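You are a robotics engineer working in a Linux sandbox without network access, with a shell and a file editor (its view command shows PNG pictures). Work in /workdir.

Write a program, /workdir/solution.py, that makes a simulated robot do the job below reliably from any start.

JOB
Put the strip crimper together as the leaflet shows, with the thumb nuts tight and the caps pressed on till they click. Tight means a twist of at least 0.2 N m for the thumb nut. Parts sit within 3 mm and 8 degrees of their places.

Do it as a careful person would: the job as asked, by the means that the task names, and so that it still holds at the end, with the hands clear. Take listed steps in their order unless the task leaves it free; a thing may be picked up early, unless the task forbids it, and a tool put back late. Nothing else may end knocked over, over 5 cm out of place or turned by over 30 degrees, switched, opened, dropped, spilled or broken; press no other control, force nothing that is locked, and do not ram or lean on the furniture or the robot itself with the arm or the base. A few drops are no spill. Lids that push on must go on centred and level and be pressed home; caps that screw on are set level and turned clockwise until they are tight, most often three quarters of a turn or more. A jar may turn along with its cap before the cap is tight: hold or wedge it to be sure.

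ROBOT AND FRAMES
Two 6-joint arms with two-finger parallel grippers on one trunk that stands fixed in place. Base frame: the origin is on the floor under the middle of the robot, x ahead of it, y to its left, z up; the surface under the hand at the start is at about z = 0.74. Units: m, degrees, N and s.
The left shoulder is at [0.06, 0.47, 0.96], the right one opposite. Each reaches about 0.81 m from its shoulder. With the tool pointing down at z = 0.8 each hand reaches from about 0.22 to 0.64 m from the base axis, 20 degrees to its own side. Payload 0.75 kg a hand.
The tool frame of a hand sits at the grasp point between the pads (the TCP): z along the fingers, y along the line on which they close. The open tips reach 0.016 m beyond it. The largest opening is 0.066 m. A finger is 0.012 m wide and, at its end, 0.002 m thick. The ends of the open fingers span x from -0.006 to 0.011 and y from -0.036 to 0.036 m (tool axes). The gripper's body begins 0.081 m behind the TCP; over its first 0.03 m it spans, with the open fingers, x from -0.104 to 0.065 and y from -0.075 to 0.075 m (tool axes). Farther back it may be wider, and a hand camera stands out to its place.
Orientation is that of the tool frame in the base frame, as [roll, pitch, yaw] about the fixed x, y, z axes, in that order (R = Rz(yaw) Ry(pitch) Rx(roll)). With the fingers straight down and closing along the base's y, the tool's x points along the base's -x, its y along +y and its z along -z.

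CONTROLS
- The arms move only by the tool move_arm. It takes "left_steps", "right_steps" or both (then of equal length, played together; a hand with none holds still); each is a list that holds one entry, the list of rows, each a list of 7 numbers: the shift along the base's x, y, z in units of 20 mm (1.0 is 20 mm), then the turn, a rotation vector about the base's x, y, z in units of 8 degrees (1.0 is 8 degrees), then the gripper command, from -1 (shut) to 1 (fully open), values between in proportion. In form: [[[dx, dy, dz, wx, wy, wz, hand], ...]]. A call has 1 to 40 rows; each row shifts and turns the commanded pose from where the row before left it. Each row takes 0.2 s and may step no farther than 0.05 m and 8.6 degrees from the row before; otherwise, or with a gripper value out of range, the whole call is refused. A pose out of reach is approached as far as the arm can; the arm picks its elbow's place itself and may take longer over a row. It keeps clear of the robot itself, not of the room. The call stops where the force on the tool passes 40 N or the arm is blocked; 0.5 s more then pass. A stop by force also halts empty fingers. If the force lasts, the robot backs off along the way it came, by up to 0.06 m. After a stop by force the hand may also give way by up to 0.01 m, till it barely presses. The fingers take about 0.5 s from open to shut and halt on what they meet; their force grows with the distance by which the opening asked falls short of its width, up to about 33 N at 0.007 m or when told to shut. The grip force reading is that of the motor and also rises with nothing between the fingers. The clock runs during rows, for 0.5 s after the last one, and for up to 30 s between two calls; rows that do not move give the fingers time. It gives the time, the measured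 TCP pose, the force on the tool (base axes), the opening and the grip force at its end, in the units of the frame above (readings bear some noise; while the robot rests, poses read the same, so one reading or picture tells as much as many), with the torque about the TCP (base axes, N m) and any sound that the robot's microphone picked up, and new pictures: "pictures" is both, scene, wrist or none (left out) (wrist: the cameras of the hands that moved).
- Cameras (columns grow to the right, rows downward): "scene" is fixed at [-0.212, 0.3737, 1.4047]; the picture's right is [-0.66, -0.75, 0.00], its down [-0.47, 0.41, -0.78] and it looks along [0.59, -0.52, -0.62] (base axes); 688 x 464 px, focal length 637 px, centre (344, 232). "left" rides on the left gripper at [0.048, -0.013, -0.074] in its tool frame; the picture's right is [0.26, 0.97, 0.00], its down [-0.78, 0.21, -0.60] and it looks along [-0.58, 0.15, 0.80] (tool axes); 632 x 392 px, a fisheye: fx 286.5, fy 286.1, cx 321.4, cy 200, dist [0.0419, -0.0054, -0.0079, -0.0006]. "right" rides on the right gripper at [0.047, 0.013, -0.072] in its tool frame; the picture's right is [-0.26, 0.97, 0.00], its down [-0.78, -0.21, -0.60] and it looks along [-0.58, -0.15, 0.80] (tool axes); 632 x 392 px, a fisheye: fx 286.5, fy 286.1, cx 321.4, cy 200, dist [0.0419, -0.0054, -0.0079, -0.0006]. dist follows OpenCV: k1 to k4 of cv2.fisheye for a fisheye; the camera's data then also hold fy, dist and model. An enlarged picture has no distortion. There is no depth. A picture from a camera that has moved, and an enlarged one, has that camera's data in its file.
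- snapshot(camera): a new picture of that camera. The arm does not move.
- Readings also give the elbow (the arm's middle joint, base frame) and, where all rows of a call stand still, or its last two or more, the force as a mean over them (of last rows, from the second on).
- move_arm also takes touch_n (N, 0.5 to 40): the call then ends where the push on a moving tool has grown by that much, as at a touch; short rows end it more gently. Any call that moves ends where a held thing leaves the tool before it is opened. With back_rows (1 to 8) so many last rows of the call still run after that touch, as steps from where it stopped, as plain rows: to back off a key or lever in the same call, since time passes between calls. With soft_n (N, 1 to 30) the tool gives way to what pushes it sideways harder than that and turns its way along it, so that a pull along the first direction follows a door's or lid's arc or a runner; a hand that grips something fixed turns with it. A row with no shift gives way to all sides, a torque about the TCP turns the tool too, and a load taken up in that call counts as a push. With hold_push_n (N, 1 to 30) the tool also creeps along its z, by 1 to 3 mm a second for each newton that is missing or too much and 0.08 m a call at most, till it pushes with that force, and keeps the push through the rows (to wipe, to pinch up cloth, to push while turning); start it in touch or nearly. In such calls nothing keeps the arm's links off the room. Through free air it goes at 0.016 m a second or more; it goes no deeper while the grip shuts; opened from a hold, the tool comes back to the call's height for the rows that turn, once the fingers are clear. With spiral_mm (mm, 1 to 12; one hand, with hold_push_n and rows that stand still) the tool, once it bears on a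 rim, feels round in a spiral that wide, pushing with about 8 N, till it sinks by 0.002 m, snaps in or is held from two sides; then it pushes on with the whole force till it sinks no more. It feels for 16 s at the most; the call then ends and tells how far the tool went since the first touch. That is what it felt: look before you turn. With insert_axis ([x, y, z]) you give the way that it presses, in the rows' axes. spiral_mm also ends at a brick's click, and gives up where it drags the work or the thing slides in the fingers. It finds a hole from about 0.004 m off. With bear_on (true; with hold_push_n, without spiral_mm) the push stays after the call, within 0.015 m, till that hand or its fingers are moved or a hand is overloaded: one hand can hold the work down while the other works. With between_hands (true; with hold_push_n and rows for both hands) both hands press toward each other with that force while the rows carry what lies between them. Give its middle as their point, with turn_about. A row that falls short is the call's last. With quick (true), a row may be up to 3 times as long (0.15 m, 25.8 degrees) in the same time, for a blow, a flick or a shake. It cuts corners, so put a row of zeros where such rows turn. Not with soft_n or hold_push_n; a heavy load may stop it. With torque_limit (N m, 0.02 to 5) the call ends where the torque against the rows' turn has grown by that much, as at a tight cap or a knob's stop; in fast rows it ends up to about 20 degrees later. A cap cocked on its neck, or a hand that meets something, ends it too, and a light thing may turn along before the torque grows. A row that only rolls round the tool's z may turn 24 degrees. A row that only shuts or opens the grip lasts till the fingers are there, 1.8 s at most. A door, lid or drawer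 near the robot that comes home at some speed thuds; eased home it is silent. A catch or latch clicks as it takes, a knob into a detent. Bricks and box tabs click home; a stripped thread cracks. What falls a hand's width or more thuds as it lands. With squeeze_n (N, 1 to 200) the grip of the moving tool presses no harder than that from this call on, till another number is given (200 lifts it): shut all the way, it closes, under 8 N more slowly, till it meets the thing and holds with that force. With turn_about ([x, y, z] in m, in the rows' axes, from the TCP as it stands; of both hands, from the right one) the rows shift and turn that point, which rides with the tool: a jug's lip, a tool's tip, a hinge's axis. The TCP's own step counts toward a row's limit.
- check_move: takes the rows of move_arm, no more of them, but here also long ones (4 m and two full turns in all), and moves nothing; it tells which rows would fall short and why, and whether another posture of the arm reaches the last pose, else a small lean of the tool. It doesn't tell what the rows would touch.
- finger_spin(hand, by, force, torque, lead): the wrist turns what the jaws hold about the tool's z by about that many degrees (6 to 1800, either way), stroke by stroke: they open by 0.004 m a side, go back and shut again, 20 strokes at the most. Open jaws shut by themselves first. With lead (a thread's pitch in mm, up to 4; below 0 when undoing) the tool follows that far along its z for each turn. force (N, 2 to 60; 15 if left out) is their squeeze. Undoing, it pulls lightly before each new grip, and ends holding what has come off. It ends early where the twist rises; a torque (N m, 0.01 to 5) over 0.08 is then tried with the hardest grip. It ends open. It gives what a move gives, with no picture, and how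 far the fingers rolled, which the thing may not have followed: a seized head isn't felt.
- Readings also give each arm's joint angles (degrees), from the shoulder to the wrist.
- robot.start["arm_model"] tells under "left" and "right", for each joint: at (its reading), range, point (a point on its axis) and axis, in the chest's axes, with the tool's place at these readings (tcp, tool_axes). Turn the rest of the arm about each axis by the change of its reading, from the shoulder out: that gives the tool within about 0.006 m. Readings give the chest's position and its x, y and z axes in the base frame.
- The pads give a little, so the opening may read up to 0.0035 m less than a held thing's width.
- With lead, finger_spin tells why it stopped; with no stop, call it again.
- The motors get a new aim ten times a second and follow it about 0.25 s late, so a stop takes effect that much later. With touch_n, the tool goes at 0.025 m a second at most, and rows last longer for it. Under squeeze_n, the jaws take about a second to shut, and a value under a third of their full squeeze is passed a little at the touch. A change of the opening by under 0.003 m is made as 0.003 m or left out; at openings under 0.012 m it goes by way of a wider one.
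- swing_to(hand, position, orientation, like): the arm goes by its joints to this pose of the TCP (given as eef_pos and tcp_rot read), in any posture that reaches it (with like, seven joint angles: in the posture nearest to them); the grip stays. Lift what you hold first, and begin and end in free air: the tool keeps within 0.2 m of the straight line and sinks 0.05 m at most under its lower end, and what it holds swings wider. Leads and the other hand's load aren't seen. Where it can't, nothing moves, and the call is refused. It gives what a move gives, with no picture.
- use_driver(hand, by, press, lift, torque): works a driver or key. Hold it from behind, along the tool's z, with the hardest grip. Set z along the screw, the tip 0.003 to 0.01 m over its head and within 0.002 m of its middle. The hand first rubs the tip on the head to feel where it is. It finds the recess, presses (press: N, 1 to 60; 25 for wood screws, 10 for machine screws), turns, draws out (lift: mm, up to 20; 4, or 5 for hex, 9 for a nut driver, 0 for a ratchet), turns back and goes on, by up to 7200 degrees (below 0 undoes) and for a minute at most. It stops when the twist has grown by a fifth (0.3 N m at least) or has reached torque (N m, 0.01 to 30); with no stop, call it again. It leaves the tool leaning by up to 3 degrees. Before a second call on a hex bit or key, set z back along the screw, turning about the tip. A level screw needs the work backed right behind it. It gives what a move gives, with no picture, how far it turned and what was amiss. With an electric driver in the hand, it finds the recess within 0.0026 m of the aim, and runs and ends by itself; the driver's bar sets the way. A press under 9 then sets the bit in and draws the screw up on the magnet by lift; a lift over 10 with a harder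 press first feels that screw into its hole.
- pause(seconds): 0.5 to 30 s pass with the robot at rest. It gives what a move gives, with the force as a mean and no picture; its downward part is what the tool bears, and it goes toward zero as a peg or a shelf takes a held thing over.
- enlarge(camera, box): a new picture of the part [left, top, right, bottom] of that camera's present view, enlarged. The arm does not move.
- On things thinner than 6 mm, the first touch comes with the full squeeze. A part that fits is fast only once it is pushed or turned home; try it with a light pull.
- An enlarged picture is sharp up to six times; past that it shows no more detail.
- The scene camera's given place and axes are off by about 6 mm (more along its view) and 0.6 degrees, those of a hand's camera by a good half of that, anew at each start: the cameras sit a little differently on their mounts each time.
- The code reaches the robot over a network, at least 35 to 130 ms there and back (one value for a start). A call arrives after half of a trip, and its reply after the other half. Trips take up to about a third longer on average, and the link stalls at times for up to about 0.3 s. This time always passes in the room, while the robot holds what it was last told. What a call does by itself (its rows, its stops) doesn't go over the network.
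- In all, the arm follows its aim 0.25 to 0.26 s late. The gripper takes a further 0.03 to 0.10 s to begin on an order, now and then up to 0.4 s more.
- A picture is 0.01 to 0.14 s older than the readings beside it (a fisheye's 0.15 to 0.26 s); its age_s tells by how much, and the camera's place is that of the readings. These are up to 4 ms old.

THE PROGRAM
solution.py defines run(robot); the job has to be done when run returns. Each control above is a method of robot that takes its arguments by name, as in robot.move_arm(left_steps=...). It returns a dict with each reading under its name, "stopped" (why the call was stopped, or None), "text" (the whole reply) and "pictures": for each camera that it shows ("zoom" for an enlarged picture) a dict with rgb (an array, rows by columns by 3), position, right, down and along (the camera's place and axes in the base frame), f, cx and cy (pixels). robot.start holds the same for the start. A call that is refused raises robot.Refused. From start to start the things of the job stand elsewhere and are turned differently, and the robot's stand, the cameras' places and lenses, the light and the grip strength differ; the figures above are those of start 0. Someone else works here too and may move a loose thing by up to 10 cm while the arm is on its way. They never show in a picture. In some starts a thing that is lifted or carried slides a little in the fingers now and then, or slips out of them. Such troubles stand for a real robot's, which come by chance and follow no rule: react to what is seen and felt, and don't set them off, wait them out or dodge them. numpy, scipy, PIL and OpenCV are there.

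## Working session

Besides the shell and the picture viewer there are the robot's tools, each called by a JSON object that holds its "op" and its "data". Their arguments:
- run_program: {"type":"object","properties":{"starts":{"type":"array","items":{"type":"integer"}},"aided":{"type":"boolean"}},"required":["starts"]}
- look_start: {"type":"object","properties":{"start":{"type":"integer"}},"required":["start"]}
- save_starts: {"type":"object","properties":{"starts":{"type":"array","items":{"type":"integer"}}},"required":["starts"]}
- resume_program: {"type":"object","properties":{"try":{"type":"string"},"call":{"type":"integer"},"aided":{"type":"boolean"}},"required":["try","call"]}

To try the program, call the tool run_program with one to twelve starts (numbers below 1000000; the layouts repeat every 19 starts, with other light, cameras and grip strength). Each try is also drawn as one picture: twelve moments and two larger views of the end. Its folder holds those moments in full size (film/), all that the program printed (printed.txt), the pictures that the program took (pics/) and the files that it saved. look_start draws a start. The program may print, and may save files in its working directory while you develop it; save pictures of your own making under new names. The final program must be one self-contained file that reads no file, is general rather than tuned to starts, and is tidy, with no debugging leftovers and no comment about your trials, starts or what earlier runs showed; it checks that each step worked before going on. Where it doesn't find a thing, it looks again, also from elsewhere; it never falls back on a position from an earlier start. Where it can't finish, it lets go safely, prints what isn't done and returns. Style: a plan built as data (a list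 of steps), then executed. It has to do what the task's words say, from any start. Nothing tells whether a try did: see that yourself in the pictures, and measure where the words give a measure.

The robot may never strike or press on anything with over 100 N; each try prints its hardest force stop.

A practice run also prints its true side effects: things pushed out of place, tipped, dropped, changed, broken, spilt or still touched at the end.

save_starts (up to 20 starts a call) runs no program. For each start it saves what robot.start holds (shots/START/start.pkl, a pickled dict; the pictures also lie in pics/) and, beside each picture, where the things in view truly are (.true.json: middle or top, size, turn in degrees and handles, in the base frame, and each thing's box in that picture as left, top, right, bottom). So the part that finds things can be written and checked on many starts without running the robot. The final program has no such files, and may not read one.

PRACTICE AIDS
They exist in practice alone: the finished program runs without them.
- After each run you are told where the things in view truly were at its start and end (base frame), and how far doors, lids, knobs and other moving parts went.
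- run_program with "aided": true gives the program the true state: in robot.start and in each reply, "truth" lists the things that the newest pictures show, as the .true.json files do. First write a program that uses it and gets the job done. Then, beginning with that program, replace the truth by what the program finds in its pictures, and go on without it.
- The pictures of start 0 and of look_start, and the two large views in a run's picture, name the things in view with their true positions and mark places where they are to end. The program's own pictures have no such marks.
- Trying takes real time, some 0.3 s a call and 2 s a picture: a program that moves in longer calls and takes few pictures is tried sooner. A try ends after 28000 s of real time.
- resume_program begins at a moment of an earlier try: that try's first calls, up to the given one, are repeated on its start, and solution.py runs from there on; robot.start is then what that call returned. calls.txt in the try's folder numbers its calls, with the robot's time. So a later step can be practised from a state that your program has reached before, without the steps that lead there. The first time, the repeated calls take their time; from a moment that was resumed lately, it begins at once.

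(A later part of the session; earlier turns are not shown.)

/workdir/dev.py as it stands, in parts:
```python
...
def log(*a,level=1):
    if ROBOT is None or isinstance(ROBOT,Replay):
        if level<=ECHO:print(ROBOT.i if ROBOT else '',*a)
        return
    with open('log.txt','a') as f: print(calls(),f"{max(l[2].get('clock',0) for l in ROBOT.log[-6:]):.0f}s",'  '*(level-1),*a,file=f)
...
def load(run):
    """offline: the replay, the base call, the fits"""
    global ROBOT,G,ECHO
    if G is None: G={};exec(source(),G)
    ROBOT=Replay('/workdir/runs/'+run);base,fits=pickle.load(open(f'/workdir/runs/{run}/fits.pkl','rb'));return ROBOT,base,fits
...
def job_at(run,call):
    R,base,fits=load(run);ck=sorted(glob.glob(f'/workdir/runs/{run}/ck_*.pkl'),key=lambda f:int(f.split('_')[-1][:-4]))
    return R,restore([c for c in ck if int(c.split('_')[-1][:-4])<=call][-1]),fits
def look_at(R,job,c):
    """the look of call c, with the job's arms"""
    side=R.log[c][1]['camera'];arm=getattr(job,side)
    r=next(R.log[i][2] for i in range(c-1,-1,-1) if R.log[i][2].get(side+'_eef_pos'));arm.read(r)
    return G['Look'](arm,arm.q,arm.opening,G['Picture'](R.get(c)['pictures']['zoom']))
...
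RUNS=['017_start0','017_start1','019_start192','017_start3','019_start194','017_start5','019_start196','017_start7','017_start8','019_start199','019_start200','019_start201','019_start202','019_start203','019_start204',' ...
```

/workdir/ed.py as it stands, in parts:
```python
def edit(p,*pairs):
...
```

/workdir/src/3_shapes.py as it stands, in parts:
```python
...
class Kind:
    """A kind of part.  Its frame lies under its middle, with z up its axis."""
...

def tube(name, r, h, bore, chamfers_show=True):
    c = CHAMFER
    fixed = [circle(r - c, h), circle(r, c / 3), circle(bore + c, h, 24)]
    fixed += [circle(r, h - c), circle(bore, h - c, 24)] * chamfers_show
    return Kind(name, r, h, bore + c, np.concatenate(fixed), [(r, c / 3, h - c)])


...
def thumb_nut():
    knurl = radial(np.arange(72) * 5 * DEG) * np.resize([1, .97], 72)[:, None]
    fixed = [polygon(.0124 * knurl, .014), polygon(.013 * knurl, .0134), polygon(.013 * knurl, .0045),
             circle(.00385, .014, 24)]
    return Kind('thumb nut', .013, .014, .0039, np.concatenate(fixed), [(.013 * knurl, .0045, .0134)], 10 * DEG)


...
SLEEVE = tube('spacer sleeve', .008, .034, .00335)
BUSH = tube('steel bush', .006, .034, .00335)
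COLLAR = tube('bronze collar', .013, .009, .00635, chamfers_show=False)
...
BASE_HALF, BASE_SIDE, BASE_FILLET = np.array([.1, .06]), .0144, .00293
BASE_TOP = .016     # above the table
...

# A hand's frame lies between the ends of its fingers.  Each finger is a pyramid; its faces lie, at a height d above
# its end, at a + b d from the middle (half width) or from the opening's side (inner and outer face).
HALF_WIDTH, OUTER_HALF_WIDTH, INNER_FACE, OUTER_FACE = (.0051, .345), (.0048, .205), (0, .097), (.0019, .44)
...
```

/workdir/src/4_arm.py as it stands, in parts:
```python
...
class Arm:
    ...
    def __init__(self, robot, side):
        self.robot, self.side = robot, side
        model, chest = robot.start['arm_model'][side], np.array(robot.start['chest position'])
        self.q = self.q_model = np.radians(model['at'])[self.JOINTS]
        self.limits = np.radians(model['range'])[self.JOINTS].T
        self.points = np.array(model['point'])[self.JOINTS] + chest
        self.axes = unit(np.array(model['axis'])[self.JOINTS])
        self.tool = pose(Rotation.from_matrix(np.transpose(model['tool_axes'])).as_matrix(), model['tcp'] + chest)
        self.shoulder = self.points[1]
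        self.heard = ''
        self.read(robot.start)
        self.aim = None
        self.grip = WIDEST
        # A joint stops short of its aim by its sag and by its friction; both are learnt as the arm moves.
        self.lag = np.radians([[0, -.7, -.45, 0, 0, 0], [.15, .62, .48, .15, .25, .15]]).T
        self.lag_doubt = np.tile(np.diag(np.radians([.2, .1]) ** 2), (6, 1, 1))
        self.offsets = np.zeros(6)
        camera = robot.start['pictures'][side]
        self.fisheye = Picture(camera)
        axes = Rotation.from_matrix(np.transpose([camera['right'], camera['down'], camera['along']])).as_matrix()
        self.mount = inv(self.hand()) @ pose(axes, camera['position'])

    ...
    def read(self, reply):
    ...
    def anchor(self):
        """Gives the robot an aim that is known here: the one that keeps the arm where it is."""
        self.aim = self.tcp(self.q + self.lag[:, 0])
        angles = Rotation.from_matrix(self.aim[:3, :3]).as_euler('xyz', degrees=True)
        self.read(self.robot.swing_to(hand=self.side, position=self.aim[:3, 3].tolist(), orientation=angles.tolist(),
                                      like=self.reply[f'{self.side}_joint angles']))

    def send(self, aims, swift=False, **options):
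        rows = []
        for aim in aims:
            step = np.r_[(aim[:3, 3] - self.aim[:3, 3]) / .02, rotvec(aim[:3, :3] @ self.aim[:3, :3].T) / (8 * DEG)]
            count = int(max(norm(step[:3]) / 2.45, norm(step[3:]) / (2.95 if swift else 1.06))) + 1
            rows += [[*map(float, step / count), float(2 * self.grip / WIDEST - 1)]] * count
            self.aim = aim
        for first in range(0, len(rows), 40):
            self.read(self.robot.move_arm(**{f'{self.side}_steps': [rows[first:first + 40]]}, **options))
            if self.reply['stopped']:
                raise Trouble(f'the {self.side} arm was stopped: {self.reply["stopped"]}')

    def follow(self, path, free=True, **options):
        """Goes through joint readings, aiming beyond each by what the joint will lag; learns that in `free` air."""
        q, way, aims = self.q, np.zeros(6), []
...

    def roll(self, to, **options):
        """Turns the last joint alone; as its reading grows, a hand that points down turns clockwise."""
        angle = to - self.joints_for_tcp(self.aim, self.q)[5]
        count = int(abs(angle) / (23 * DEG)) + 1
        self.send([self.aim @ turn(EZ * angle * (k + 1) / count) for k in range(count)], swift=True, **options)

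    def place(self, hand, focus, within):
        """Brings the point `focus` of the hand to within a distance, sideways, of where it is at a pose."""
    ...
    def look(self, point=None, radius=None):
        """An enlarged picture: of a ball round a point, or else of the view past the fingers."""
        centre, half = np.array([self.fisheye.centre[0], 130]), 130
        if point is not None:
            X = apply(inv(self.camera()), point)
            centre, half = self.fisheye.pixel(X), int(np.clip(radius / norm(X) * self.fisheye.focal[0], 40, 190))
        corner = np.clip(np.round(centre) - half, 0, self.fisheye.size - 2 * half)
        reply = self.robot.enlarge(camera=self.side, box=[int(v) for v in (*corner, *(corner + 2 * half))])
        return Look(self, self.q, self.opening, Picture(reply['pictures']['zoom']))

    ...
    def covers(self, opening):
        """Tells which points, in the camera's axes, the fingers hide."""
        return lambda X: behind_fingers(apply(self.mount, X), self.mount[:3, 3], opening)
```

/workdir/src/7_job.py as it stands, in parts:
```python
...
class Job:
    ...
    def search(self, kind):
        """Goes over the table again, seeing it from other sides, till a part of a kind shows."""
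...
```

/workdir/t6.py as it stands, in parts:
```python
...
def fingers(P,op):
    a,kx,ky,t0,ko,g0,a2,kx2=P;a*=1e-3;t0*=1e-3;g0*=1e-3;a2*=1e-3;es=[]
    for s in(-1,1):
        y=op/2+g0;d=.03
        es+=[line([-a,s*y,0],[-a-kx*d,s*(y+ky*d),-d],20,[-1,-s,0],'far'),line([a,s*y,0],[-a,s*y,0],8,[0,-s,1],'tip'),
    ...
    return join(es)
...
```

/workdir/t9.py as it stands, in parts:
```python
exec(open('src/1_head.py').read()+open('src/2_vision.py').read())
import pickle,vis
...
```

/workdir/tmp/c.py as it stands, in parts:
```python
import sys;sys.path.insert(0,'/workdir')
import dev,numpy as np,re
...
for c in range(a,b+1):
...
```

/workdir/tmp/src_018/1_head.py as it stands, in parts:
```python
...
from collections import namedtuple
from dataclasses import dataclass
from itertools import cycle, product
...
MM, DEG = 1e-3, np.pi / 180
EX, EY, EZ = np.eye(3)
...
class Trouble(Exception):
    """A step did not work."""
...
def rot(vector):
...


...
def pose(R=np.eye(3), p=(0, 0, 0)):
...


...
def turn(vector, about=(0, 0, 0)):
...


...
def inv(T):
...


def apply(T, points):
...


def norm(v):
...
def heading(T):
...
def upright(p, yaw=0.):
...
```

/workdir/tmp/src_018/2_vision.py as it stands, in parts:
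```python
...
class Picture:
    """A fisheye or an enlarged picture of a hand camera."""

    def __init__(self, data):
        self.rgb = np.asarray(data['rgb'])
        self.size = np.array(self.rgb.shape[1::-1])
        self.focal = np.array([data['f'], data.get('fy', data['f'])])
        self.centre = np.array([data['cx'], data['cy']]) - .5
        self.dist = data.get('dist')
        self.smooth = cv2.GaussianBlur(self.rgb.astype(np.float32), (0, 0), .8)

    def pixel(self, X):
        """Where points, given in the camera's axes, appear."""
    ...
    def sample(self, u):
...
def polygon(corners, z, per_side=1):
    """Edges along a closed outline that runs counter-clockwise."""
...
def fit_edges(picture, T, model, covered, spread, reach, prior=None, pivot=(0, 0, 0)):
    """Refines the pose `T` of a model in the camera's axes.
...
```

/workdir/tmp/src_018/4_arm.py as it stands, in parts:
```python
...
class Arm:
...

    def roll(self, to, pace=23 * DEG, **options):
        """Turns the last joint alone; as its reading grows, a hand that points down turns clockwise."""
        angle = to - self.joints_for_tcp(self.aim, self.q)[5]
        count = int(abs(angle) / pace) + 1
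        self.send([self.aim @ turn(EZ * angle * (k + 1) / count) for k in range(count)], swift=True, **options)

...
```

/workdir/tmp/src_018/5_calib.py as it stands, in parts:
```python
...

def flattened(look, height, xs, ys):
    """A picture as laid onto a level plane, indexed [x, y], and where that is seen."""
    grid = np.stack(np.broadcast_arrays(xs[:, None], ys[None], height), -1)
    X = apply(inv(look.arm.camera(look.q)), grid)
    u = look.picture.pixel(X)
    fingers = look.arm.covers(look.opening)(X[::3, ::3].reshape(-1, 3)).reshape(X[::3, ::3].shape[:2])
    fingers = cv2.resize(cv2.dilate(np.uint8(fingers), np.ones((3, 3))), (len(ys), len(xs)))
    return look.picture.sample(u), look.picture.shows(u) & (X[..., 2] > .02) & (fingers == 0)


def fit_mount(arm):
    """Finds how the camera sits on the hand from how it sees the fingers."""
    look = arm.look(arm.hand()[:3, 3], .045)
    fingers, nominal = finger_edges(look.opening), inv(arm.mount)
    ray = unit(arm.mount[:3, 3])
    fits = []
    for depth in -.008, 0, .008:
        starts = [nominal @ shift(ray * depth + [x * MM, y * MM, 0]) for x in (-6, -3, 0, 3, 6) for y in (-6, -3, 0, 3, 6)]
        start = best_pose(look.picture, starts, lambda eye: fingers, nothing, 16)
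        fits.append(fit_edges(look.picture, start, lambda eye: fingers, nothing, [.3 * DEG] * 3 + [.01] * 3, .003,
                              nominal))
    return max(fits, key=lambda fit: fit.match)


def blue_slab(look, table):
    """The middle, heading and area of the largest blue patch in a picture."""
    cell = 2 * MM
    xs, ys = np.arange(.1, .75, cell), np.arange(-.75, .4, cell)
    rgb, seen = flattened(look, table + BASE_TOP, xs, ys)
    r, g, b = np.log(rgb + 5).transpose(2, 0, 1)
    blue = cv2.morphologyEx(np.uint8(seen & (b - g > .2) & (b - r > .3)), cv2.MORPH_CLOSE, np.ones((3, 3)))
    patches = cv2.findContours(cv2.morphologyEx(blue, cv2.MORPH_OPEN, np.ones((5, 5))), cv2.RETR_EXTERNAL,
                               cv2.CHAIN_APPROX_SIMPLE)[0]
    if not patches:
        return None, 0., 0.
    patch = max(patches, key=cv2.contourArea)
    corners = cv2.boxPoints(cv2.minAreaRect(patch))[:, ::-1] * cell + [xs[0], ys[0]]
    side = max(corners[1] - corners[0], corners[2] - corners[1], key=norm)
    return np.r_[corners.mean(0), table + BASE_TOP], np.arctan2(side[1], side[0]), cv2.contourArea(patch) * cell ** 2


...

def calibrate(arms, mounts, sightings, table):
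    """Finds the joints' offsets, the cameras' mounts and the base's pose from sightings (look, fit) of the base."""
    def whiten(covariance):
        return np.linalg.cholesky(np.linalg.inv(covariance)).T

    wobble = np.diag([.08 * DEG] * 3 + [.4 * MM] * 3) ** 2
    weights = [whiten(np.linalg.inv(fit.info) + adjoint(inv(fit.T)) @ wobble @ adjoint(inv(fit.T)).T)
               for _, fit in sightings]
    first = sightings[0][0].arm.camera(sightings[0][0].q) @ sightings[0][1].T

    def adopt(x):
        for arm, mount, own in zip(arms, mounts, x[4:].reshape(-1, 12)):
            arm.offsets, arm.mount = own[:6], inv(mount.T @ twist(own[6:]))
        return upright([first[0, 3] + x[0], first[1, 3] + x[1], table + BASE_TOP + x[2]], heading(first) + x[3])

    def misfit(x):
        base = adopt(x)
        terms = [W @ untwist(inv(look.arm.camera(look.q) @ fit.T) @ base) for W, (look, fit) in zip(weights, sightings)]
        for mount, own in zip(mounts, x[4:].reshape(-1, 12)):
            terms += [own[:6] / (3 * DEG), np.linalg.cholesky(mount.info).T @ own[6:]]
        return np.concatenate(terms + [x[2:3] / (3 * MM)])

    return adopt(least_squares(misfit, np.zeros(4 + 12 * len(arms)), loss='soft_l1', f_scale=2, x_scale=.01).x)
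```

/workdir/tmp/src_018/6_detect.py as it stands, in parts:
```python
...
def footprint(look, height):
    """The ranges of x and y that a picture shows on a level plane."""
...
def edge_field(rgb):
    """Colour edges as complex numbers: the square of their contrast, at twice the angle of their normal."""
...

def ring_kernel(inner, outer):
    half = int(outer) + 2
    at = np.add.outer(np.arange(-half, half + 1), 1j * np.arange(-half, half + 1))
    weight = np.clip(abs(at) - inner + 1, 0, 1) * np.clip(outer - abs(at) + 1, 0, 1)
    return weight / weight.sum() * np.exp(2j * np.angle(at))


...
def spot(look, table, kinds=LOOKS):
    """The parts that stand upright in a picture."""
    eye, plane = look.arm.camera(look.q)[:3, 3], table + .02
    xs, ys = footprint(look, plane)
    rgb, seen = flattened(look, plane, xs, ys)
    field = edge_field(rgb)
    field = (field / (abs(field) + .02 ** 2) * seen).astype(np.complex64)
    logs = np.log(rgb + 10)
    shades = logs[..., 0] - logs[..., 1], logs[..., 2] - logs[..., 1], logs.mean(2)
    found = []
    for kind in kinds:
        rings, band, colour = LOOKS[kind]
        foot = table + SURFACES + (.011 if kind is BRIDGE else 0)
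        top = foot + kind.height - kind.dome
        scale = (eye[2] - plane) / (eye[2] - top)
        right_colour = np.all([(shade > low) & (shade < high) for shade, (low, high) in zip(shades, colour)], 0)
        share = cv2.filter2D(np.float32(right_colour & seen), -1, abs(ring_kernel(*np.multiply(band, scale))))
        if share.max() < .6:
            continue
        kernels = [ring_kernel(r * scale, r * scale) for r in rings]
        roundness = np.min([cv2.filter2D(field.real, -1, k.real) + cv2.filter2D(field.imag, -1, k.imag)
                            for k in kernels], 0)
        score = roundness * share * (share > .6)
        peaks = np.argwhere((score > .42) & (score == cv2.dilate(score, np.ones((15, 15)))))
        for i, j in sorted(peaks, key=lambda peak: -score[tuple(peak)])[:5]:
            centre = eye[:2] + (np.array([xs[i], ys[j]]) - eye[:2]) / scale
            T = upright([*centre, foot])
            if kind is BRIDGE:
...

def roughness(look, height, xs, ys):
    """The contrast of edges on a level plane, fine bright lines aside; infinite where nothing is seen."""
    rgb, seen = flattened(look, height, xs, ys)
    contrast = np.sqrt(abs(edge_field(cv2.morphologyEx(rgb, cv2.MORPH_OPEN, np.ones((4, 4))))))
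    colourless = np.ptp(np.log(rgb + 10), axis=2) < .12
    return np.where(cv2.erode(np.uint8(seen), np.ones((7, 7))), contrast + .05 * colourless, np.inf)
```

```bash
cd /workdir; python3 - <<'E'
import pickle,glob,re,collections
keys=collections.Counter()
for f in sorted(glob.glob('runs/019_*/log.pkl')):
    L=pickle.load(open(f,'rb'))
    for i,(n,kw,r) in enumerate(L):
        for k in r: keys[k]+=1
        for k,v in r.items():
            if 'out of reach' in k: print(f[9:17],i,k[:5],v[-110:])
print([(k,v) for k,v in keys.items() if v<5000])
E
```

```text
start194 468 right row 2 (row 2: the arm would meet the robot's body; short by 0.005 m and 0.0 degrees)
start194 575 left  row 4 (row 4: the arm would meet the robot's body; short by 0.003 m and 0.0 degrees)
start194 711 left  row 3 (row 3: the arm would meet the robot's body; short by 0.018 m and 0.0 degrees)
start194 712 left  row 4 (row 4: the arm would meet the robot's body; short by 0.004 m and 0.0 degrees)
start194 869 left  row 2 (row 2: the arm would meet the robot's body; short by 0.006 m and 0.0 degrees)
start194 870 left  row 8 (row 8: the arm would meet the robot's body; short by 0.003 m and 0.0 degrees)
start194 990 left  row 11 (row 11: the arm is stretched; short by 0.007 m and 0.0 degrees)
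start194 1024 right row 4 (row 4: the arm would meet the robot's body; short by 0.017 m and 0.0 degrees)
start194 1026 right row 1 (row 1: the arm would meet the robot's body; short by 0.006 m and 0.0 degrees)
start194 1027 right row 1 (row 1: the arm would meet the robot's body; short by 0.023 m and 1.0 degrees)
start194 1028 right row 1 (row 1: the arm would meet the robot's body; short by 0.005 m and 0.0 degrees)
start194 1029 right row 1 (row 1: the arm would meet the robot's body; short by 0.005 m and 0.0 degrees)
start194 1030 right row 1 (row 1: the arm would meet the robot's body; short by 0.005 m and 0.0 degrees)
start194 1031 right row 1 (row 1: the arm would meet the robot's body; short by 0.005 m and 0.0 degrees)
start194 1032 right row 6 (row 6: the arm would meet the robot's body; short by 0.005 m and 0.0 degrees)
start194 1033 right row 1 (row 1: the arm would meet the robot's body; short by 0.006 m and 1.0 degrees)
start194 1043 right row 8 (row 8: the arm would meet the robot's body; short by 0.017 m and 2.0 degrees)
start194 1047 right row 4 (row 4: the arm would meet the robot's body; short by 0.008 m and 0.0 degrees)
start194 1049 right row 2 (row 2: the arm would meet the robot's body; short by 0.01 m and 1.0 degrees)
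start194 1050 right row 1 (row 1: the arm would meet the robot's body; short by 0.02 m and 2.0 degrees)
start194 1051 right row 1 (row 1: the arm would meet the robot's body; short by 0.004 m and 0.0 degrees)
start194 1052 right row 1 (row 1: the arm would meet the robot's body; short by 0.005 m and 0.0 degrees)
start194 1053 right row 1 (row 1: the arm would meet the robot's body; short by 0.003 m and 0.0 degrees)
start194 1054 right row 1 (row 1: the arm would meet the robot's body; short by 0.005 m and 0.0 degrees)
start194 1055 right row 6 (row 6: the arm would meet the robot's body; short by 0.003 m and 0.0 degrees)
start196 659 left  row 3 (row 3: the arm would meet the robot's body; short by 0.016 m and 0.0 degrees)
start196 660 left  row 11 (row 11: the arm would meet the robot's body; short by 0.003 m and 0.0 degrees)
start199 552 right row 2 (row 2: the arm would meet the robot's body; short by 0.005 m and 0.0 degrees)
start199 553 right row 1 (row 1: the arm would meet the robot's body; short by 0.003 m and 1.0 degrees)
start199 874 right row 1 (row 1: the arm would meet the robot's body; short by 0.004 m and 1.0 degrees)
[('arm_model', 12), ('2.06 times; it has an f, cx and cy of its own', 10), ("left joints allow a turn about the tool's z of", 1602), ('1.91 times; it has an f, cx and cy of its own', 882), ('2.07 times; it has an f, cx and cy of its own', 10), ('1.20 times; it has an f, cx and cy of its own', 445), ('left_mean force', 1010), ('right_mean force', 1010), ('stopped in row 2 (right hand)', 4), ('6.45 times; it has an f, cx and cy of its own', 2), ('2.71 times; it has an f, cx and cy of its own', 1), ('4.06 times; it has an f, cx and cy of its own', 1), ('3.11 times; it has an f, cx and cy of its own', 3), ('3.07 times; it has an f, cx and cy of its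 own', 2), ('5.13 times; it has an f, cx and cy of its own', 4), ('3.99 times; it has an f, cx and cy of its own', 3), ('2.91 times; it has an f, cx and cy of its own', 2), ('4.12 times; it has an f, cx and cy of its own', 3), ('3.09 times; it has an f, cx and cy of its own', 2), ('6.23 times; it has an f, cx and cy of its own', 2), ('2.62 times; it has an f, cx and cy of its own', 1), ('4.11 times; it has an f, cx and cy of its own', 3), ('3.05 times; it has an f, cx and cy of its own', 1), ('3.06 times; it has an f, cx and cy of its own', 4), ('5.03 times; it has an f, cx and cy of its own', 5), ('3.31 times; it has an f, cx and cy of its own', 2), ('2.96 times; it has an f, cx and cy of its own', 2), ('4.08 times; it has an f, cx and cy of its own', 6), ('5.14 times; it has an f, cx and cy of its own', 6), ('4.79 times; it has an f, cx and cy of its own', 4), ('4.00 times; it has an f, cx and cy of its own', 3), ('3.96 times; it has an f, cx and cy of its own', 4), ('6.80 times; it has an f, cx and cy of its own', 3), ('4.65 times; it has an f, cx and cy of its own', 2), ('3.83 times; it has an f, cx and cy of its own', 2), ('4.77 times; it has an f, cx and cy of its own', 3), ('4.02 times; it has an f, cx and cy of its own', 3), ('6.81 times; it has an f, cx and cy of its own', 1), ('2.72 times; it has an f, cx and cy of its own', 1), ('2.70 times; it has an f, cx and cy of its own', 1), ('2.13 times; it has an f, cx and cy of its own', 3), ('3.00 times; it has an f, cx and cy of its own', 4), ('2.24 times; it has an f, cx and cy of its own', 7), ('2.22 times; it has an f, cx and cy of its own', 2), ('3.75 times; it has an f, cx and cy of its own', 3), ('3.15 times; it has an f, cx and cy of its own', 4), ('1.90 times; it has an f, cx and cy of its own', 3), ('3.42 times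; it has an f, cx and cy of its own', 7), ('4.56 times; it has an f, cx and cy of its own', 3), ('3.47 times; it has an f, cx and cy of its own', 5), ('3.53 times; it has an f, cx and cy of its own', 6), ('5.60 times; it has an f, cx and cy of its own', 6), ('4.28 times; it has an f, cx and cy of its own', 10), ('3.35 times; it has an f, cx and cy of its own', 4), ('4.61 times; it has an f, cx and cy of its own', 14), ('5.57 times; it has an f, cx and cy of its own', 3), ('7.08 times; it has an f, cx and cy of its own', 2), ('5.91 times; it has an f, cx and cy of its own', 4), ('heard', 27), ('7.05 times; it has an f, cx and cy of its own', 1), ('6.92 times; it has an f, cx and cy of its own', 5), ('5.64 times; it has an f, cx and cy of its own', 5), ('7.12 times; it has an f, cx and cy of its own', 3), ('1.17 times; it has an f, cx and cy of its own', 52), ('1.16 times; it has an f, cx and cy of its own', 1), ('4.73 times; it has an f, cx and cy of its own', 2), ('3.91 times; it has an f, cx and cy of its own', 4), ('4.16 times; it has an f, cx and cy of its own', 5), ('3.13 times; it has an f, cx and cy of its own', 3), ('3.10 times; it has an f, cx and cy of its own', 4), ('5.12 times; it has an f, cx and cy of its own', 7), ('3.98 times; it has an f, cx and cy of its own', 3), ('3.02 times; it has an f, cx and cy of its own', 2), ('4.18 times; it has an f, cx and cy of its own', 4), ('3.80 times; it has an f, cx and cy of its own', 2), ('4.22 times; it has an f, cx and cy of its own', 5), ('3.14 times; it has an f, cx and cy of its own', 3), ('4.85 times; it has an f, cx and cy of its own', 2), ('7.40 times; it has an f, cx and cy of its own', 12), ('4.36 times; it has an f, cx and cy of its own', 2), ('4.09 times; it has an f, cx and cy of its own', 4), ('4.03 times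; it has an f, cx and cy of its own', 2), ('6.99 times; it has an f, cx and cy of its own', 1), ('4.83 times; it has an f, cx and cy of its own', 6), ('4.13 times; it has an f, cx and cy of its own', 3), ('6.95 times; it has an f, cx and cy of its own', 1), ('2.80 times; it has an f, cx and cy of its own', 3), ('2.30 times; it has an f, cx and cy of its own', 1), ('3.04 times; it has an f, cx and cy of its own', 3), ('2.26 times; it has an f, cx and cy of its own', 3), ('3.62 times; it has an f, cx and cy of its own', 2), ('3.28 times; it has an f, cx and cy of its own', 4), ('1.99 times; it has an f, cx and cy of its own', 4), ('1.98 times; it has an f, cx and cy of its own', 2), ('3.39 times; it has an f, cx and cy of its own', 1), ('4.59 times; it has an f, cx and cy of its own', 2), ('3.54 times; it has an f, cx and cy of its own', 2), ('4.51 times; it has an f, cx and cy of its own', 6), ('3.48 times; it has an f, cx and cy of its own', 2), ('4.71 times; it has an f, cx and cy of its own', 3), ('right hand out of reach, approached as far as the arm can', 22), ('7.03 times; it has an f, cx and cy of its own', 2), ('3.38 times; it has an f, cx and cy of its own', 6), ('4.55 times; it has an f, cx and cy of its own', 4), ('5.66 times; it has an f, cx and cy of its own', 1), ('7.36 times; it has an f, cx and cy of its own', 7), ('6.04 times; it has an f, cx and cy of its own', 1), ('6.05 times; it has an f, cx and cy of its own', 3), ('7.09 times; it has an f, cx and cy of its own', 3), ('7.28 times; it has an f, cx and cy of its own', 1), ('5.93 times; it has an f, cx and cy of its own', 1), ('left hand out of reach, approached as far as the arm can', 8), ('6.18 times; it has an f, cx and cy of its own', 5), ('6.07 times; it has an f, cx and cy of its own', 2), ('4.75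 times; it has an f, cx and cy of its own', 4), ('4.10 times; it has an f, cx and cy of its own', 5), ('5.15 times; it has an f, cx and cy of its own', 1), ('5.09 times; it has an f, cx and cy of its own', 2), ('4.23 times; it has an f, cx and cy of its own', 8), ('4.24 times; it has an f, cx and cy of its own', 9), ('4.31 times; it has an f, cx and cy of its own', 10), ('4.38 times; it has an f, cx and cy of its own', 18), ('4.32 times; it has an f, cx and cy of its own', 2), ('stopped in row 7 (right hand)', 4), ('5.54 times; it has an f, cx and cy of its own', 1), ('4.17 times; it has an f, cx and cy of its own', 5), ('4.25 times; it has an f, cx and cy of its own', 4), ('4.29 times; it has an f, cx and cy of its own', 2), ('4.30 times; it has an f, cx and cy of its own', 11), ('5.20 times; it has an f, cx and cy of its own', 2), ('3.79 times; it has an f, cx and cy of its own', 2), ('7.45 times; it has an f, cx and cy of its own', 3), ('stops so far', 77), ('stopped (right hand)', 1), ('7.35 times; it has an f, cx and cy of its own', 3), ('6.68 times; it has an f, cx and cy of its own', 2), ('6.40 times; it has an f, cx and cy of its own', 2), ('2.08 times; it has an f, cx and cy of its own', 1), ('4.26 times; it has an f, cx and cy of its own', 6), ('3.12 times; it has an f, cx and cy of its own', 4), ('5.05 times; it has an f, cx and cy of its own', 1), ('4.04 times; it has an f, cx and cy of its own', 2), ('3.27 times; it has an f, cx and cy of its own', 6), ('4.19 times; it has an f, cx and cy of its own', 1), ('4.91 times; it has an f, cx and cy of its own', 1), ('6.86 times; it has an f, cx and cy of its own', 4), ('4.94 times; it has an f, cx and cy of its own', 4), ('6.65 times; it has an f, cx and cy of its own', 4), ('3.03 times; it has an f, cx and cy of its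 own', 2), ('2.33 times; it has an f, cx and cy of its own', 2), ('2.95 times; it has an f, cx and cy of its own', 3), ('2.28 times; it has an f, cx and cy of its own', 2), ('3.82 times; it has an f, cx and cy of its own', 4), ('3.20 times; it has an f, cx and cy of its own', 1), ('1.94 times; it has an f, cx and cy of its own', 3), ('3.40 times; it has an f, cx and cy of its own', 4), ('3.58 times; it has an f, cx and cy of its own', 3), ('3.55 times; it has an f, cx and cy of its own', 1), ('5.75 times; it has an f, cx and cy of its own', 2), ('4.69 times; it has an f, cx and cy of its own', 7), ('4.63 times; it has an f, cx and cy of its own', 1), ('3.61 times; it has an f, cx and cy of its own', 2), ('3.56 times; it has an f, cx and cy of its own', 1), ('5.71 times; it has an f, cx and cy of its own', 2), ('7.25 times; it has an f, cx and cy of its own', 3), ('6.11 times; it has an f, cx and cy of its own', 1), ('6.00 times; it has an f, cx and cy of its own', 3), ('7.37 times; it has an f, cx and cy of its own', 3), ('6.17 times; it has an f, cx and cy of its own', 5), ('7.22 times; it has an f, cx and cy of its own', 1), ('6.13 times; it has an f, cx and cy of its own', 2), ('7.07 times; it has an f, cx and cy of its own', 3), ('5.30 times; it has an f, cx and cy of its own', 2), ('4.74 times; it has an f, cx and cy of its own', 2), ('4.35 times; it has an f, cx and cy of its own', 6), ('5.49 times; it has an f, cx and cy of its own', 2), ('5.25 times; it has an f, cx and cy of its own', 3), ('4.27 times; it has an f, cx and cy of its own', 4), ('4.39 times; it has an f, cx and cy of its own', 1), ('4.34 times; it has an f, cx and cy of its own', 6), ('4.21 times; it has an f, cx and cy of its own', 8), ('4.42 times; it has an f, cx and cy of its own', 1), ('stopped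 in row 8 (right hand)', 6), ('5.83 times; it has an f, cx and cy of its own', 3), ('5.10 times; it has an f, cx and cy of its own', 2), ('4.20 times; it has an f, cx and cy of its own', 3), ('5.51 times; it has an f, cx and cy of its own', 3), ('7.38 times; it has an f, cx and cy of its own', 5), ('7.41 times; it has an f, cx and cy of its own', 12), ('6.16 times; it has an f, cx and cy of its own', 2), ('6.12 times; it has an f, cx and cy of its own', 1), ('7.39 times; it has an f, cx and cy of its own', 9), ('6.15 times; it has an f, cx and cy of its own', 1), ('6.24 times; it has an f, cx and cy of its own', 1), ('6.14 times; it has an f, cx and cy of its own', 1), ('4.48 times; it has an f, cx and cy of its own', 4), ('3.16 times; it has an f, cx and cy of its own', 2), ('4.58 times; it has an f, cx and cy of its own', 2), ('5.58 times; it has an f, cx and cy of its own', 2), ('2.36 times; it has an f, cx and cy of its own', 3), ('6.55 times; it has an f, cx and cy of its own', 1), ('3.46 times; it has an f, cx and cy of its own', 4), ('5.44 times; it has an f, cx and cy of its own', 3), ('5.18 times; it has an f, cx and cy of its own', 5), ('4.52 times; it has an f, cx and cy of its own', 11), ('7.02 times; it has an f, cx and cy of its own', 1), ('5.21 times; it has an f, cx and cy of its own', 2), ('4.45 times; it has an f, cx and cy of its own', 10), ('4.53 times; it has an f, cx and cy of its own', 15), ('6.91 times; it has an f, cx and cy of its own', 1), ('3.21 times; it has an f, cx and cy of its own', 1), ('2.58 times; it has an f, cx and cy of its own', 1), ('3.32 times; it has an f, cx and cy of its own', 3), ('2.55 times; it has an f, cx and cy of its own', 4), ('3.71 times; it has an f, cx and cy of its own', 3), ('4.98 times; it has an f, cx and cy of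 its own', 2), ('3.93 times; it has an f, cx and cy of its own', 9), ('3.88 times; it has an f, cx and cy of its own', 7), ('4.64 times; it has an f, cx and cy of its own', 2), ('4.95 times; it has an f, cx and cy of its own', 1), ('5.97 times; it has an f, cx and cy of its own', 1), ('7.44 times; it has an f, cx and cy of its own', 4), ('7.42 times; it has an f, cx and cy of its own', 3), ('6.63 times; it has an f, cx and cy of its own', 1), ('6.50 times; it has an f, cx and cy of its own', 2), ('7.18 times; it has an f, cx and cy of its own', 2), ('6.10 times; it has an f, cx and cy of its own', 3), ('7.30 times; it has an f, cx and cy of its own', 1), ('7.31 times; it has an f, cx and cy of its own', 4), ('6.77 times; it has an f, cx and cy of its own', 1), ('7.19 times; it has an f, cx and cy of its own', 1), ('4.68 times; it has an f, cx and cy of its own', 11), ('5.47 times; it has an f, cx and cy of its own', 2), ('5.52 times; it has an f, cx and cy of its own', 2), ('4.70 times; it has an f, cx and cy of its own', 10), ('5.16 times; it has an f, cx and cy of its own', 3), ('5.40 times; it has an f, cx and cy of its own', 5), ('stopped in row 3 (right hand)', 7), ('4.78 times; it has an f, cx and cy of its own', 3), ('stopped in row 9 (right hand)', 3), ('5.62 times; it has an f, cx and cy of its own', 2), ('4.40 times; it has an f, cx and cy of its own', 4), ('5.50 times; it has an f, cx and cy of its own', 1), ('4.62 times; it has an f, cx and cy of its own', 3), ('6.02 times; it has an f, cx and cy of its own', 1), ('2.98 times; it has an f, cx and cy of its own', 1), ('2.35 times; it has an f, cx and cy of its own', 16), ('3.51 times; it has an f, cx and cy of its own', 1), ('6.19 times; it has an f, cx and cy of its own', 1), ('5.11 times; it has an f, cx and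 cy of its own', 1), ('5.02 times; it has an f, cx and cy of its own', 3), ('5.84 times; it has an f, cx and cy of its own', 3), ('3.43 times; it has an f, cx and cy of its own', 1), ('5.34 times; it has an f, cx and cy of its own', 2), ('4.44 times; it has an f, cx and cy of its own', 8), ('3.33 times; it has an f, cx and cy of its own', 1), ('5.31 times; it has an f, cx and cy of its own', 2), ('3.92 times; it has an f, cx and cy of its own', 3), ('4.47 times; it has an f, cx and cy of its own', 3), ('3.41 times; it has an f, cx and cy of its own', 3), ('4.46 times; it has an f, cx and cy of its own', 13), ('2.52 times; it has an f, cx and cy of its own', 2), ('3.25 times; it has an f, cx and cy of its own', 3), ('2.50 times; it has an f, cx and cy of its own', 1), ('4.01 times; it has an f, cx and cy of its own', 1), ('2.19 times; it has an f, cx and cy of its own', 3), ('3.68 times; it has an f, cx and cy of its own', 2), ('4.89 times; it has an f, cx and cy of its own', 3), ('6.01 times; it has an f, cx and cy of its own', 1), ('4.76 times; it has an f, cx and cy of its own', 1), ('3.74 times; it has an f, cx and cy of its own', 3), ('4.99 times; it has an f, cx and cy of its own', 3), ('3.87 times; it has an f, cx and cy of its own', 2), ('6.46 times; it has an f, cx and cy of its own', 1), ('3.19 times; it has an f, cx and cy of its own', 3), ('3.01 times; it has an f, cx and cy of its own', 2), ('2.99 times; it has an f, cx and cy of its own', 1), ('3.24 times; it has an f, cx and cy of its own', 6), ('4.14 times; it has an f, cx and cy of its own', 11), ('3.94 times; it has an f, cx and cy of its own', 8), ('4.92 times; it has an f, cx and cy of its own', 3), ('6.66 times; it has an f, cx and cy of its own', 1), ('2.85 times; it has an f, cx and cy of its own',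 1), ('2.21 times; it has an f, cx and cy of its own', 1), ('3.77 times; it has an f, cx and cy of its own', 1), ('1.85 times; it has an f, cx and cy of its own', 1), ('1.86 times; it has an f, cx and cy of its own', 2), ('4.49 times; it has an f, cx and cy of its own', 3), ('5.63 times; it has an f, cx and cy of its own', 1), ('4.60 times; it has an f, cx and cy of its own', 5), ('3.64 times; it has an f, cx and cy of its own', 3), ('3.37 times; it has an f, cx and cy of its own', 1), ('5.67 times; it has an f, cx and cy of its own', 1), ('5.73 times; it has an f, cx and cy of its own', 2), ('5.76 times; it has an f, cx and cy of its own', 1), ('7.33 times; it has an f, cx and cy of its own', 3), ('7.06 times; it has an f, cx and cy of its own', 2), ('5.86 times; it has an f, cx and cy of its own', 3), ('5.87 times; it has an f, cx and cy of its own', 1), ('6.96 times; it has an f, cx and cy of its own', 2), ('5.24 times; it has an f, cx and cy of its own', 2), ('4.93 times; it has an f, cx and cy of its own', 2), ('4.15 times; it has an f, cx and cy of its own', 8), ('stopped in row 5 (right hand)', 1), ('5.08 times; it has an f, cx and cy of its own', 1), ('4.87 times; it has an f, cx and cy of its own', 1), ('5.00 times; it has an f, cx and cy of its own', 2), ('4.07 times; it has an f, cx and cy of its own', 5), ('stopped in row 6 (right hand)', 1), ('7.46 times; it has an f, cx and cy of its own', 1), ('5.33 times; it has an f, cx and cy of its own', 2), ('2.57 times; it has an f, cx and cy of its own', 1), ('2.00 times; it has an f, cx and cy of its own', 1), ('2.78 times; it has an f, cx and cy of its own', 1), ('5.61 times; it has an f, cx and cy of its own', 1), ('5.29 times; it has an f, cx and cy of its own', 2), ('2.10 times; it has an f, cx and cy of its own',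 1), ('2.86 times; it has an f, cx and cy of its own', 3), ('4.37 times; it has an f, cx and cy of its own', 21), ('2.81 times; it has an f, cx and cy of its own', 1), ('2.83 times; it has an f, cx and cy of its own', 1), ('4.80 times; it has an f, cx and cy of its own', 1), ('3.90 times; it has an f, cx and cy of its own', 1), ('2.84 times; it has an f, cx and cy of its own', 2), ('6.36 times; it has an f, cx and cy of its own', 1), ('3.78 times; it has an f, cx and cy of its own', 2), ('6.32 times; it has an f, cx and cy of its own', 1), ('2.67 times; it has an f, cx and cy of its own', 1), ('2.03 times; it has an f, cx and cy of its own', 3), ('2.04 times; it has an f, cx and cy of its own', 2), ('3.65 times; it has an f, cx and cy of its own', 2), ('1.71 times; it has an f, cx and cy of its own', 3), ('3.29 times; it has an f, cx and cy of its own', 3), ('5.32 times; it has an f, cx and cy of its own', 1), ('4.72 times; it has an f, cx and cy of its own', 1), ('4.41 times; it has an f, cx and cy of its own', 2), ('5.59 times; it has an f, cx and cy of its own', 1), ('5.48 times; it has an f, cx and cy of its own', 2), ('6.88 times; it has an f, cx and cy of its own', 1), ('6.52 times; it has an f, cx and cy of its own', 1), ('6.97 times; it has an f, cx and cy of its own', 1), ('3.85 times; it has an f, cx and cy of its own', 4), ('3.84 times; it has an f, cx and cy of its own', 1), ('3.59 times; it has an f, cx and cy of its own', 1), ('stopped in row 14 (right hand)', 1), ('3.23 times; it has an f, cx and cy of its own', 7), ('5.28 times; it has an f, cx and cy of its own', 2), ('3.44 times; it has an f, cx and cy of its own', 1), ('6.84 times; it has an f, cx and cy of its own', 1), ('5.04 times; it has an f, cx and cy of its own', 2), ('6.75 times; it has an f, cx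 and cy of its own', 2), ('2.49 times; it has an f, cx and cy of its own', 1), ('2.39 times; it has an f, cx and cy of its own', 3), ('2.12 times; it has an f, cx and cy of its own', 1), ('2.09 times; it has an f, cx and cy of its own', 5), ('3.66 times; it has an f, cx and cy of its own', 1), ('4.81 times; it has an f, cx and cy of its own', 1), ('3.69 times; it has an f, cx and cy of its own', 2), ('3.70 times; it has an f, cx and cy of its own', 4), ('6.51 times; it has an f, cx and cy of its own', 1), ('6.21 times; it has an f, cx and cy of its own', 1), ('6.09 times; it has an f, cx and cy of its own', 3), ('5.07 times; it has an f, cx and cy of its own', 1), ('5.37 times; it has an f, cx and cy of its own', 1), ('4.33 times; it has an f, cx and cy of its own', 3), ('5.65 times; it has an f, cx and cy of its own', 1), ('2.17 times; it has an f, cx and cy of its own', 3), ('2.18 times; it has an f, cx and cy of its own', 2), ('5.41 times; it has an f, cx and cy of its own', 1), ('3.36 times; it has an f, cx and cy of its own', 1), ('3.95 times; it has an f, cx and cy of its own', 1), ('2.92 times; it has an f, cx and cy of its own', 3), ('6.85 times; it has an f, cx and cy of its own', 2), ('6.83 times; it has an f, cx and cy of its own', 2), ('2.48 times; it has an f, cx and cy of its own', 2), ('2.44 times; it has an f, cx and cy of its own', 1), ('2.47 times; it has an f, cx and cy of its own', 1), ('2.14 times; it has an f, cx and cy of its own', 4), ('3.76 times; it has an f, cx and cy of its own', 1), ('6.06 times; it has an f, cx and cy of its own', 1), ('6.41 times; it has an f, cx and cy of its own', 1), ('6.28 times; it has an f, cx and cy of its own', 2), ('6.34 times; it has an f, cx and cy of its own', 1), ('7.20 times; it has an f, cx and cy of its own',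 1), ('1.51 times; it has an f, cx and cy of its own', 1), ('5.22 times; it has an f, cx and cy of its own', 1), ('5.94 times; it has an f, cx and cy of its own', 1), ('4.54 times; it has an f, cx and cy of its own', 1), ('5.89 times; it has an f, cx and cy of its own', 1), ('5.99 times; it has an f, cx and cy of its own', 1), ('4.90 times; it has an f, cx and cy of its own', 1), ('2.93 times; it has an f, cx and cy of its own', 4), ('4.82 times; it has an f, cx and cy of its own', 1), ('2.97 times; it has an f, cx and cy of its own', 1), ('3.97 times; it has an f, cx and cy of its own', 1), ('2.90 times; it has an f, cx and cy of its own', 2), ('6.71 times; it has an f, cx and cy of its own', 1), ('2.64 times; it has an f, cx and cy of its own', 1), ('2.16 times; it has an f, cx and cy of its own', 1), ('1.80 times; it has an f, cx and cy of its own', 3), ('5.27 times; it has an f, cx and cy of its own', 1), ('4.96 times; it has an f, cx and cy of its own', 1), ('3.86 times; it has an f, cx and cy of its own', 1), ('6.76 times; it has an f, cx and cy of its own', 1), ('7.01 times; it has an f, cx and cy of its own', 1), ('6.58 times; it has an f, cx and cy of its own', 1), ('6.69 times; it has an f, cx and cy of its own', 1), ('5.69 times; it has an f, cx and cy of its own', 2), ('6.87 times; it has an f, cx and cy of its own', 2), ('7.00 times; it has an f, cx and cy of its own', 1), ('7.21 times; it has an f, cx and cy of its own', 1), ('7.34 times; it has an f, cx and cy of its own', 2), ('3.22 times; it has an f, cx and cy of its own', 2), ('5.19 times; it has an f, cx and cy of its own', 1), ('2.37 times; it has an f, cx and cy of its own', 1), ('2.34 times; it has an f, cx and cy of its own', 2), ('2.05 times; it has an f, cx and cy of its own', 1), ('3.63 times;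 it has an f, cx and cy of its own', 1), ('5.88 times; it has an f, cx and cy of its own', 1), ('6.20 times; it has an f, cx and cy of its own', 1), ('stopped in row 10 (right hand)', 1), ('5.79 times; it has an f, cx and cy of its own', 1), ('4.50 times; it has an f, cx and cy of its own', 1), ('stopped in row 11 (right hand)', 1), ('5.72 times; it has an f, cx and cy of its own', 1), ('2.79 times; it has an f, cx and cy of its own', 1), ('4.67 times; it has an f, cx and cy of its own', 1), ('5.46 times; it has an f, cx and cy of its own', 1)]
```

```bash
cd /workdir; rm -rf tmp/src_019; cp -r src tmp/src_019
python3 - <<'E'
from ed import edit
edit('src/2_vision.py',
("    def __init__(self, data):\n        self.rgb = np.asarray(data['rgb'])\n        self.size = np.array(self.rgb.shape[1::-1])\n",
 "    def __init__(self, data, gains=1.):\n        self.rgb = np.asarray(data['rgb'])\n        self.size = np.array(self.rgb.shape[1::-1])\n"),
("cv2.GaussianBlur(self.rgb.astype(np.float32), (0, 0), .8)","cv2.GaussianBlur(np.float32(self.rgb * gains), (0, 0), .8)"))
edit('src/3_shapes.py',
("def tube(name, r, h, bore, chamfers_show=True):","def tube(name, r, h, bore, chamfers_show=True, clarity=1.):"),
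("[(r, c / 3, h - c)])\n","[(r, c / 3, h - c)], clarity=clarity)\n"),
("    return Kind('thumb nut', .013, .014, .0039, np.concatenate(fixed), [(.013 * knurl, .0045, .0134)], 10 * DEG)",
 "    return Kind('thumb nut', .013, .014, .0039, np.concatenate(fixed), [(.013 * knurl, .0045, .0134)], 10 * DEG,\n                clarity=.8)"),
("BUSH = tube('steel bush', .006, .034, .00335)","BUSH = tube('steel bush', .006, .034, .00335, clarity=.8)"),
("# A hand's frame lies between",'''# A tray is a square with rounded corners.  Its frame lies in its middle, level with the top of its rim.
TRAY_HALF, TRAY_CORNER, TRAY_WALL = .13, .012, .005
TRAY_RIM, TRAY_FLOOR = .012, .004   # above the table
TRAY_EDGES = polygon(TRAY_HALF * np.array([[1, 1], [-1, 1], [-1, -1], [1, -1]]), 0, 80)


def beyond_rim(tray, X):
    """How far points lie outside the middle of a tray's rim, seen from above; negative in the tray."""
    d = abs(apply(inv(tray), X)[..., :2]) - TRAY_HALF + TRAY_CORNER
    return norm(d.clip(0)) + d.max(-1).clip(None, 0) - TRAY_CORNER + TRAY_WALL / 2


# A hand's frame lies between'''))
edit('src/4_arm.py',
("        self.offsets = np.zeros(6)\n","        self.offsets = np.zeros(6)\n        self.gains = np.ones(3)     # these take the cast out of its camera's colours\n"),
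(("        self.read(self.robot.swing_to(","    def send("),
'''        with suppress(self.robot.Refused):  # as it is next to the robot's body, where the aim is about that anyway
            self.read(self.robot.swing_to(hand=self.side, position=self.aim[:3, 3].tolist(),
                                          orientation=angles.tolist(), like=self.reply[f'{self.side}_joint angles']))

'''),
('''{self.reply["stopped"]}')
''','''{self.reply["stopped"]}')
            if 'out of reach' in self.reply['text']:
                raise Trouble(f'the {self.side} arm fell short')
'''),
("    def roll(self, to, **options):","    def roll(self, to, pace=23 * DEG, **options):"),
("int(abs(angle) / (23 * DEG)) + 1","min(int(abs(angle) / pace) + 1, 40)"),
("Picture(reply['pictures']['zoom']))","Picture(reply['pictures']['zoom'], self.gains))"))
edit('src/1_head.py',("from dataclasses import","from contextlib import suppress\nfrom dataclasses import"))
edit('src/5_calib.py',
(("def fit_mount(arm):","    fingers, nominal ="),'''def fit_mount(look):
    """Finds how the camera sits on the hand from how it sees the fingers."""
    arm = look.arm
'''),
(("def blue_slab(","def calibrate("),'''def white_balance(look):
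    """The gains of red, green and blue that bring the fingers' inner faces near to their usual dark grey."""
    faces = [(x, y * (look.opening / 2 + INNER_FACE[1] * d), -d)
             for d in np.linspace(.004, .025, 10) for x in np.linspace(-.004, .004, 5) for y in (-1, 1)]
    colours = look.picture.sample(look.picture.pixel(apply(inv(look.arm.mount), faces)))
    return (np.array([40, 39, 35.5]) / np.median(colours, 0)) ** .8


def blue_slab(look, table):
    """Where, but for half a turn, the base would cover the most blue in a picture: the share of blue and the pose."""
    cell, top = 3 * MM, table + BASE_TOP
    xs, ys = np.arange(.1, .75, cell), np.arange(-.75, .4, cell)
    rgb, seen = flattened(look, top, xs, ys)
    r, g, b = np.log(rgb + 5).transpose(2, 0, 1)
    blue = cv2.GaussianBlur(np.float32(seen & (b - g > .19) & (b - r > .25) & (b - r < .75)), (0, 0), 1.5)
    round_about, found = plane(*[np.arange(-40, 41) * cell] * 2, 0), []
    for yaw in np.arange(0, 180, 4) * DEG:
        slab = (abs(round_about @ rot(EZ * yaw))[..., :2] < BASE_HALF).all(-1)
        share = cv2.filter2D(blue, -1, slab / slab.sum(), borderType=cv2.BORDER_CONSTANT)
        i, j = np.unravel_index(share.argmax(), share.shape)
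        found.append((share[i, j], upright([xs[i], ys[j], top], yaw)))
    return max(found, key=lambda slab: slab[0])


def fit_base_afresh(look, table):
    """The pose of the bare base in the camera's axes, from a picture that shows most of it."""
    slab, covered, fits = blue_slab(look, table)[1], look.arm.covers(look.opening), []
    for flip in 0, np.pi:
        T = rough = inv(look.arm.camera(look.q)) @ slab @ turn(EZ * flip)
        spread = [4 * DEG, 4 * DEG, 10 * DEG, .03, .03, .02]
        T = fit_edges(look.picture, T, base_outline, covered, spread, .025).T
        fits.append(fit_edges(look.picture, T, base_model, covered, spread, .004, rough))
    return max(fits, key=lambda fit: fit.match)


'''),
(("def flattened(look, height, xs, ys):","    u = look.picture.pixel(X)"),'''def plane(xs, ys, height):
    return np.stack(np.broadcast_arrays(xs[:, None], ys[None], height), -1)


def flattened(look, height, xs, ys):
    """A picture as laid onto a level plane, indexed [x, y], and where that is seen."""
    X = apply(inv(look.arm.camera(look.q)), plane(xs, ys, height))
'''))
s=open('src/6_detect.py').read()
s=s[:s.index('def roughness(')]+'''def find_trays(looks, table):
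    """The poses of the trays, from pictures that together show the table."""
    cell, top = 2 * MM, table + TRAY_RIM
    xs, ys = np.arange(.1, .75, cell), np.arange(-.8, .5, cell)
    fields, seen = zip(*((edge_field(rgb), seen) for rgb, seen in (flattened(look, top, xs, ys) for look in looks)))
    field = sum(f / (abs(f) + .03 ** 2) * s for f, s in zip(fields, seen)) / np.maximum(sum(seen), 1)
    yaws, scores, trays = np.arange(-45, 45, 1.5) * DEG, [], []
    for yaw in yaws:
        places, normals = (TRAY_EDGES[:, k] @ rot(EZ * yaw).T for k in (0, 2))
        kernel = np.zeros((191, 191), complex)
        kernel[(*(np.round(places[:, :2] / cell).astype(int) + 95).T,)] = (normals @ [1, 1j, 0]) ** 2 / len(places)
        scores.append(agreement(field, kernel))
    scores = np.array(scores)
    while scores.max() > .68:
        k, i, j = np.unravel_index(scores.argmax(), scores.shape)
        trays.append(upright([xs[i], ys[j], top], yaws[k]))
        scores[:, (abs(xs - xs[i])[:, None] < .24) & (abs(ys - ys[j]) < .24)] = 0
    return trays


def refit_tray(look, tray):
    """The pose of a tray, put right if a picture shows enough of its rim."""
    camera = look.arm.camera(look.q)
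    fit = fit_edges(look.picture, inv(camera) @ tray, lambda eye: TRAY_EDGES, look.arm.covers(look.opening),
                    [.01 * DEG, .01 * DEG, DEG, .003, .003, .0001], .006)
    return upright((camera @ fit.T)[:3, 3], heading(camera @ fit.T)) if fit.count > 25 and fit.match > .6 else tray
'''
open('src/6_detect.py','w').write(s)
edit('src/6_detect.py',
("def ring_kernel(",'''def agreement(field, kernel):
    """How well edges run as a kernel has them, at each place."""
    return sum(cv2.filter2D(np.float32(part(field)), -1, part(kernel), borderType=cv2.BORDER_CONSTANT)
               for part in (np.real, np.imag))


def ring_kernel('''),
("    eye, plane = look.arm.camera(look.q)[:3, 3], table + .02\n    xs, ys = footprint(look, plane)\n    rgb, seen = flattened(look, plane, xs, ys)",
 "    eye, level = look.arm.camera(look.q)[:3, 3], table + .02\n    xs, ys = footprint(look, level)\n    rgb, seen = flattened(look, level, xs, ys)"),
("(eye[2] - plane)","(eye[2] - level)"),
("    field = (field / (abs(field) + .02 ** 2) * seen).astype(np.complex64)\n","    field = field / (abs(field) + .02 ** 2) * seen\n"),
(("        kernels = [ring_kernel","        peaks ="),'''        roundness = np.min([agreement(field, ring_kernel(r * scale, r * scale)) for r in rings], 0)
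        score = roundness * share * (share > .6)
'''))
E
cat ed.py; python3 - <<'E'
import re,glob,numpy as np
v=[]
for f in glob.glob('/workdir/runs/019_*/log.txt'):
    for l in open(f):
        m=re.search(r'set down \[(.*?)\] \[(.*?)\]',l)
        if m: v.append([*map(float,m[1].split()),float(m[2].split()[2])])
v=np.array(v);print(len(v),np.percentile(v,[1,5,25,50,75,90,95],axis=0).round(1))
E
```

```text
def edit(p,*pairs):
    s=open(p).read()
    for a,b in pairs:
        if isinstance(a,tuple):
            i=s.index(a[0]);j=s.index(a[1],i) if a[1] else len(s);s=s[:i]+b+s[j:]
        else:
            assert s.count(a)==1,(p,a,s.count(a));s=s.replace(a,b)
    open(p,'w').write(s)
86 [[-1.3 -3.3 -2.3  2.7]
 [-0.8 -2.4 -1.7  2.8]
 [ 0.1 -0.6 -0.6  4.2]
 [ 0.6  0.1  0.1  6.6]
 [ 1.1  0.9  1.3  8.6]
 [ 1.8  2.2  2.3 10.7]
 [ 2.4  2.8  6.6 11.5]]
```

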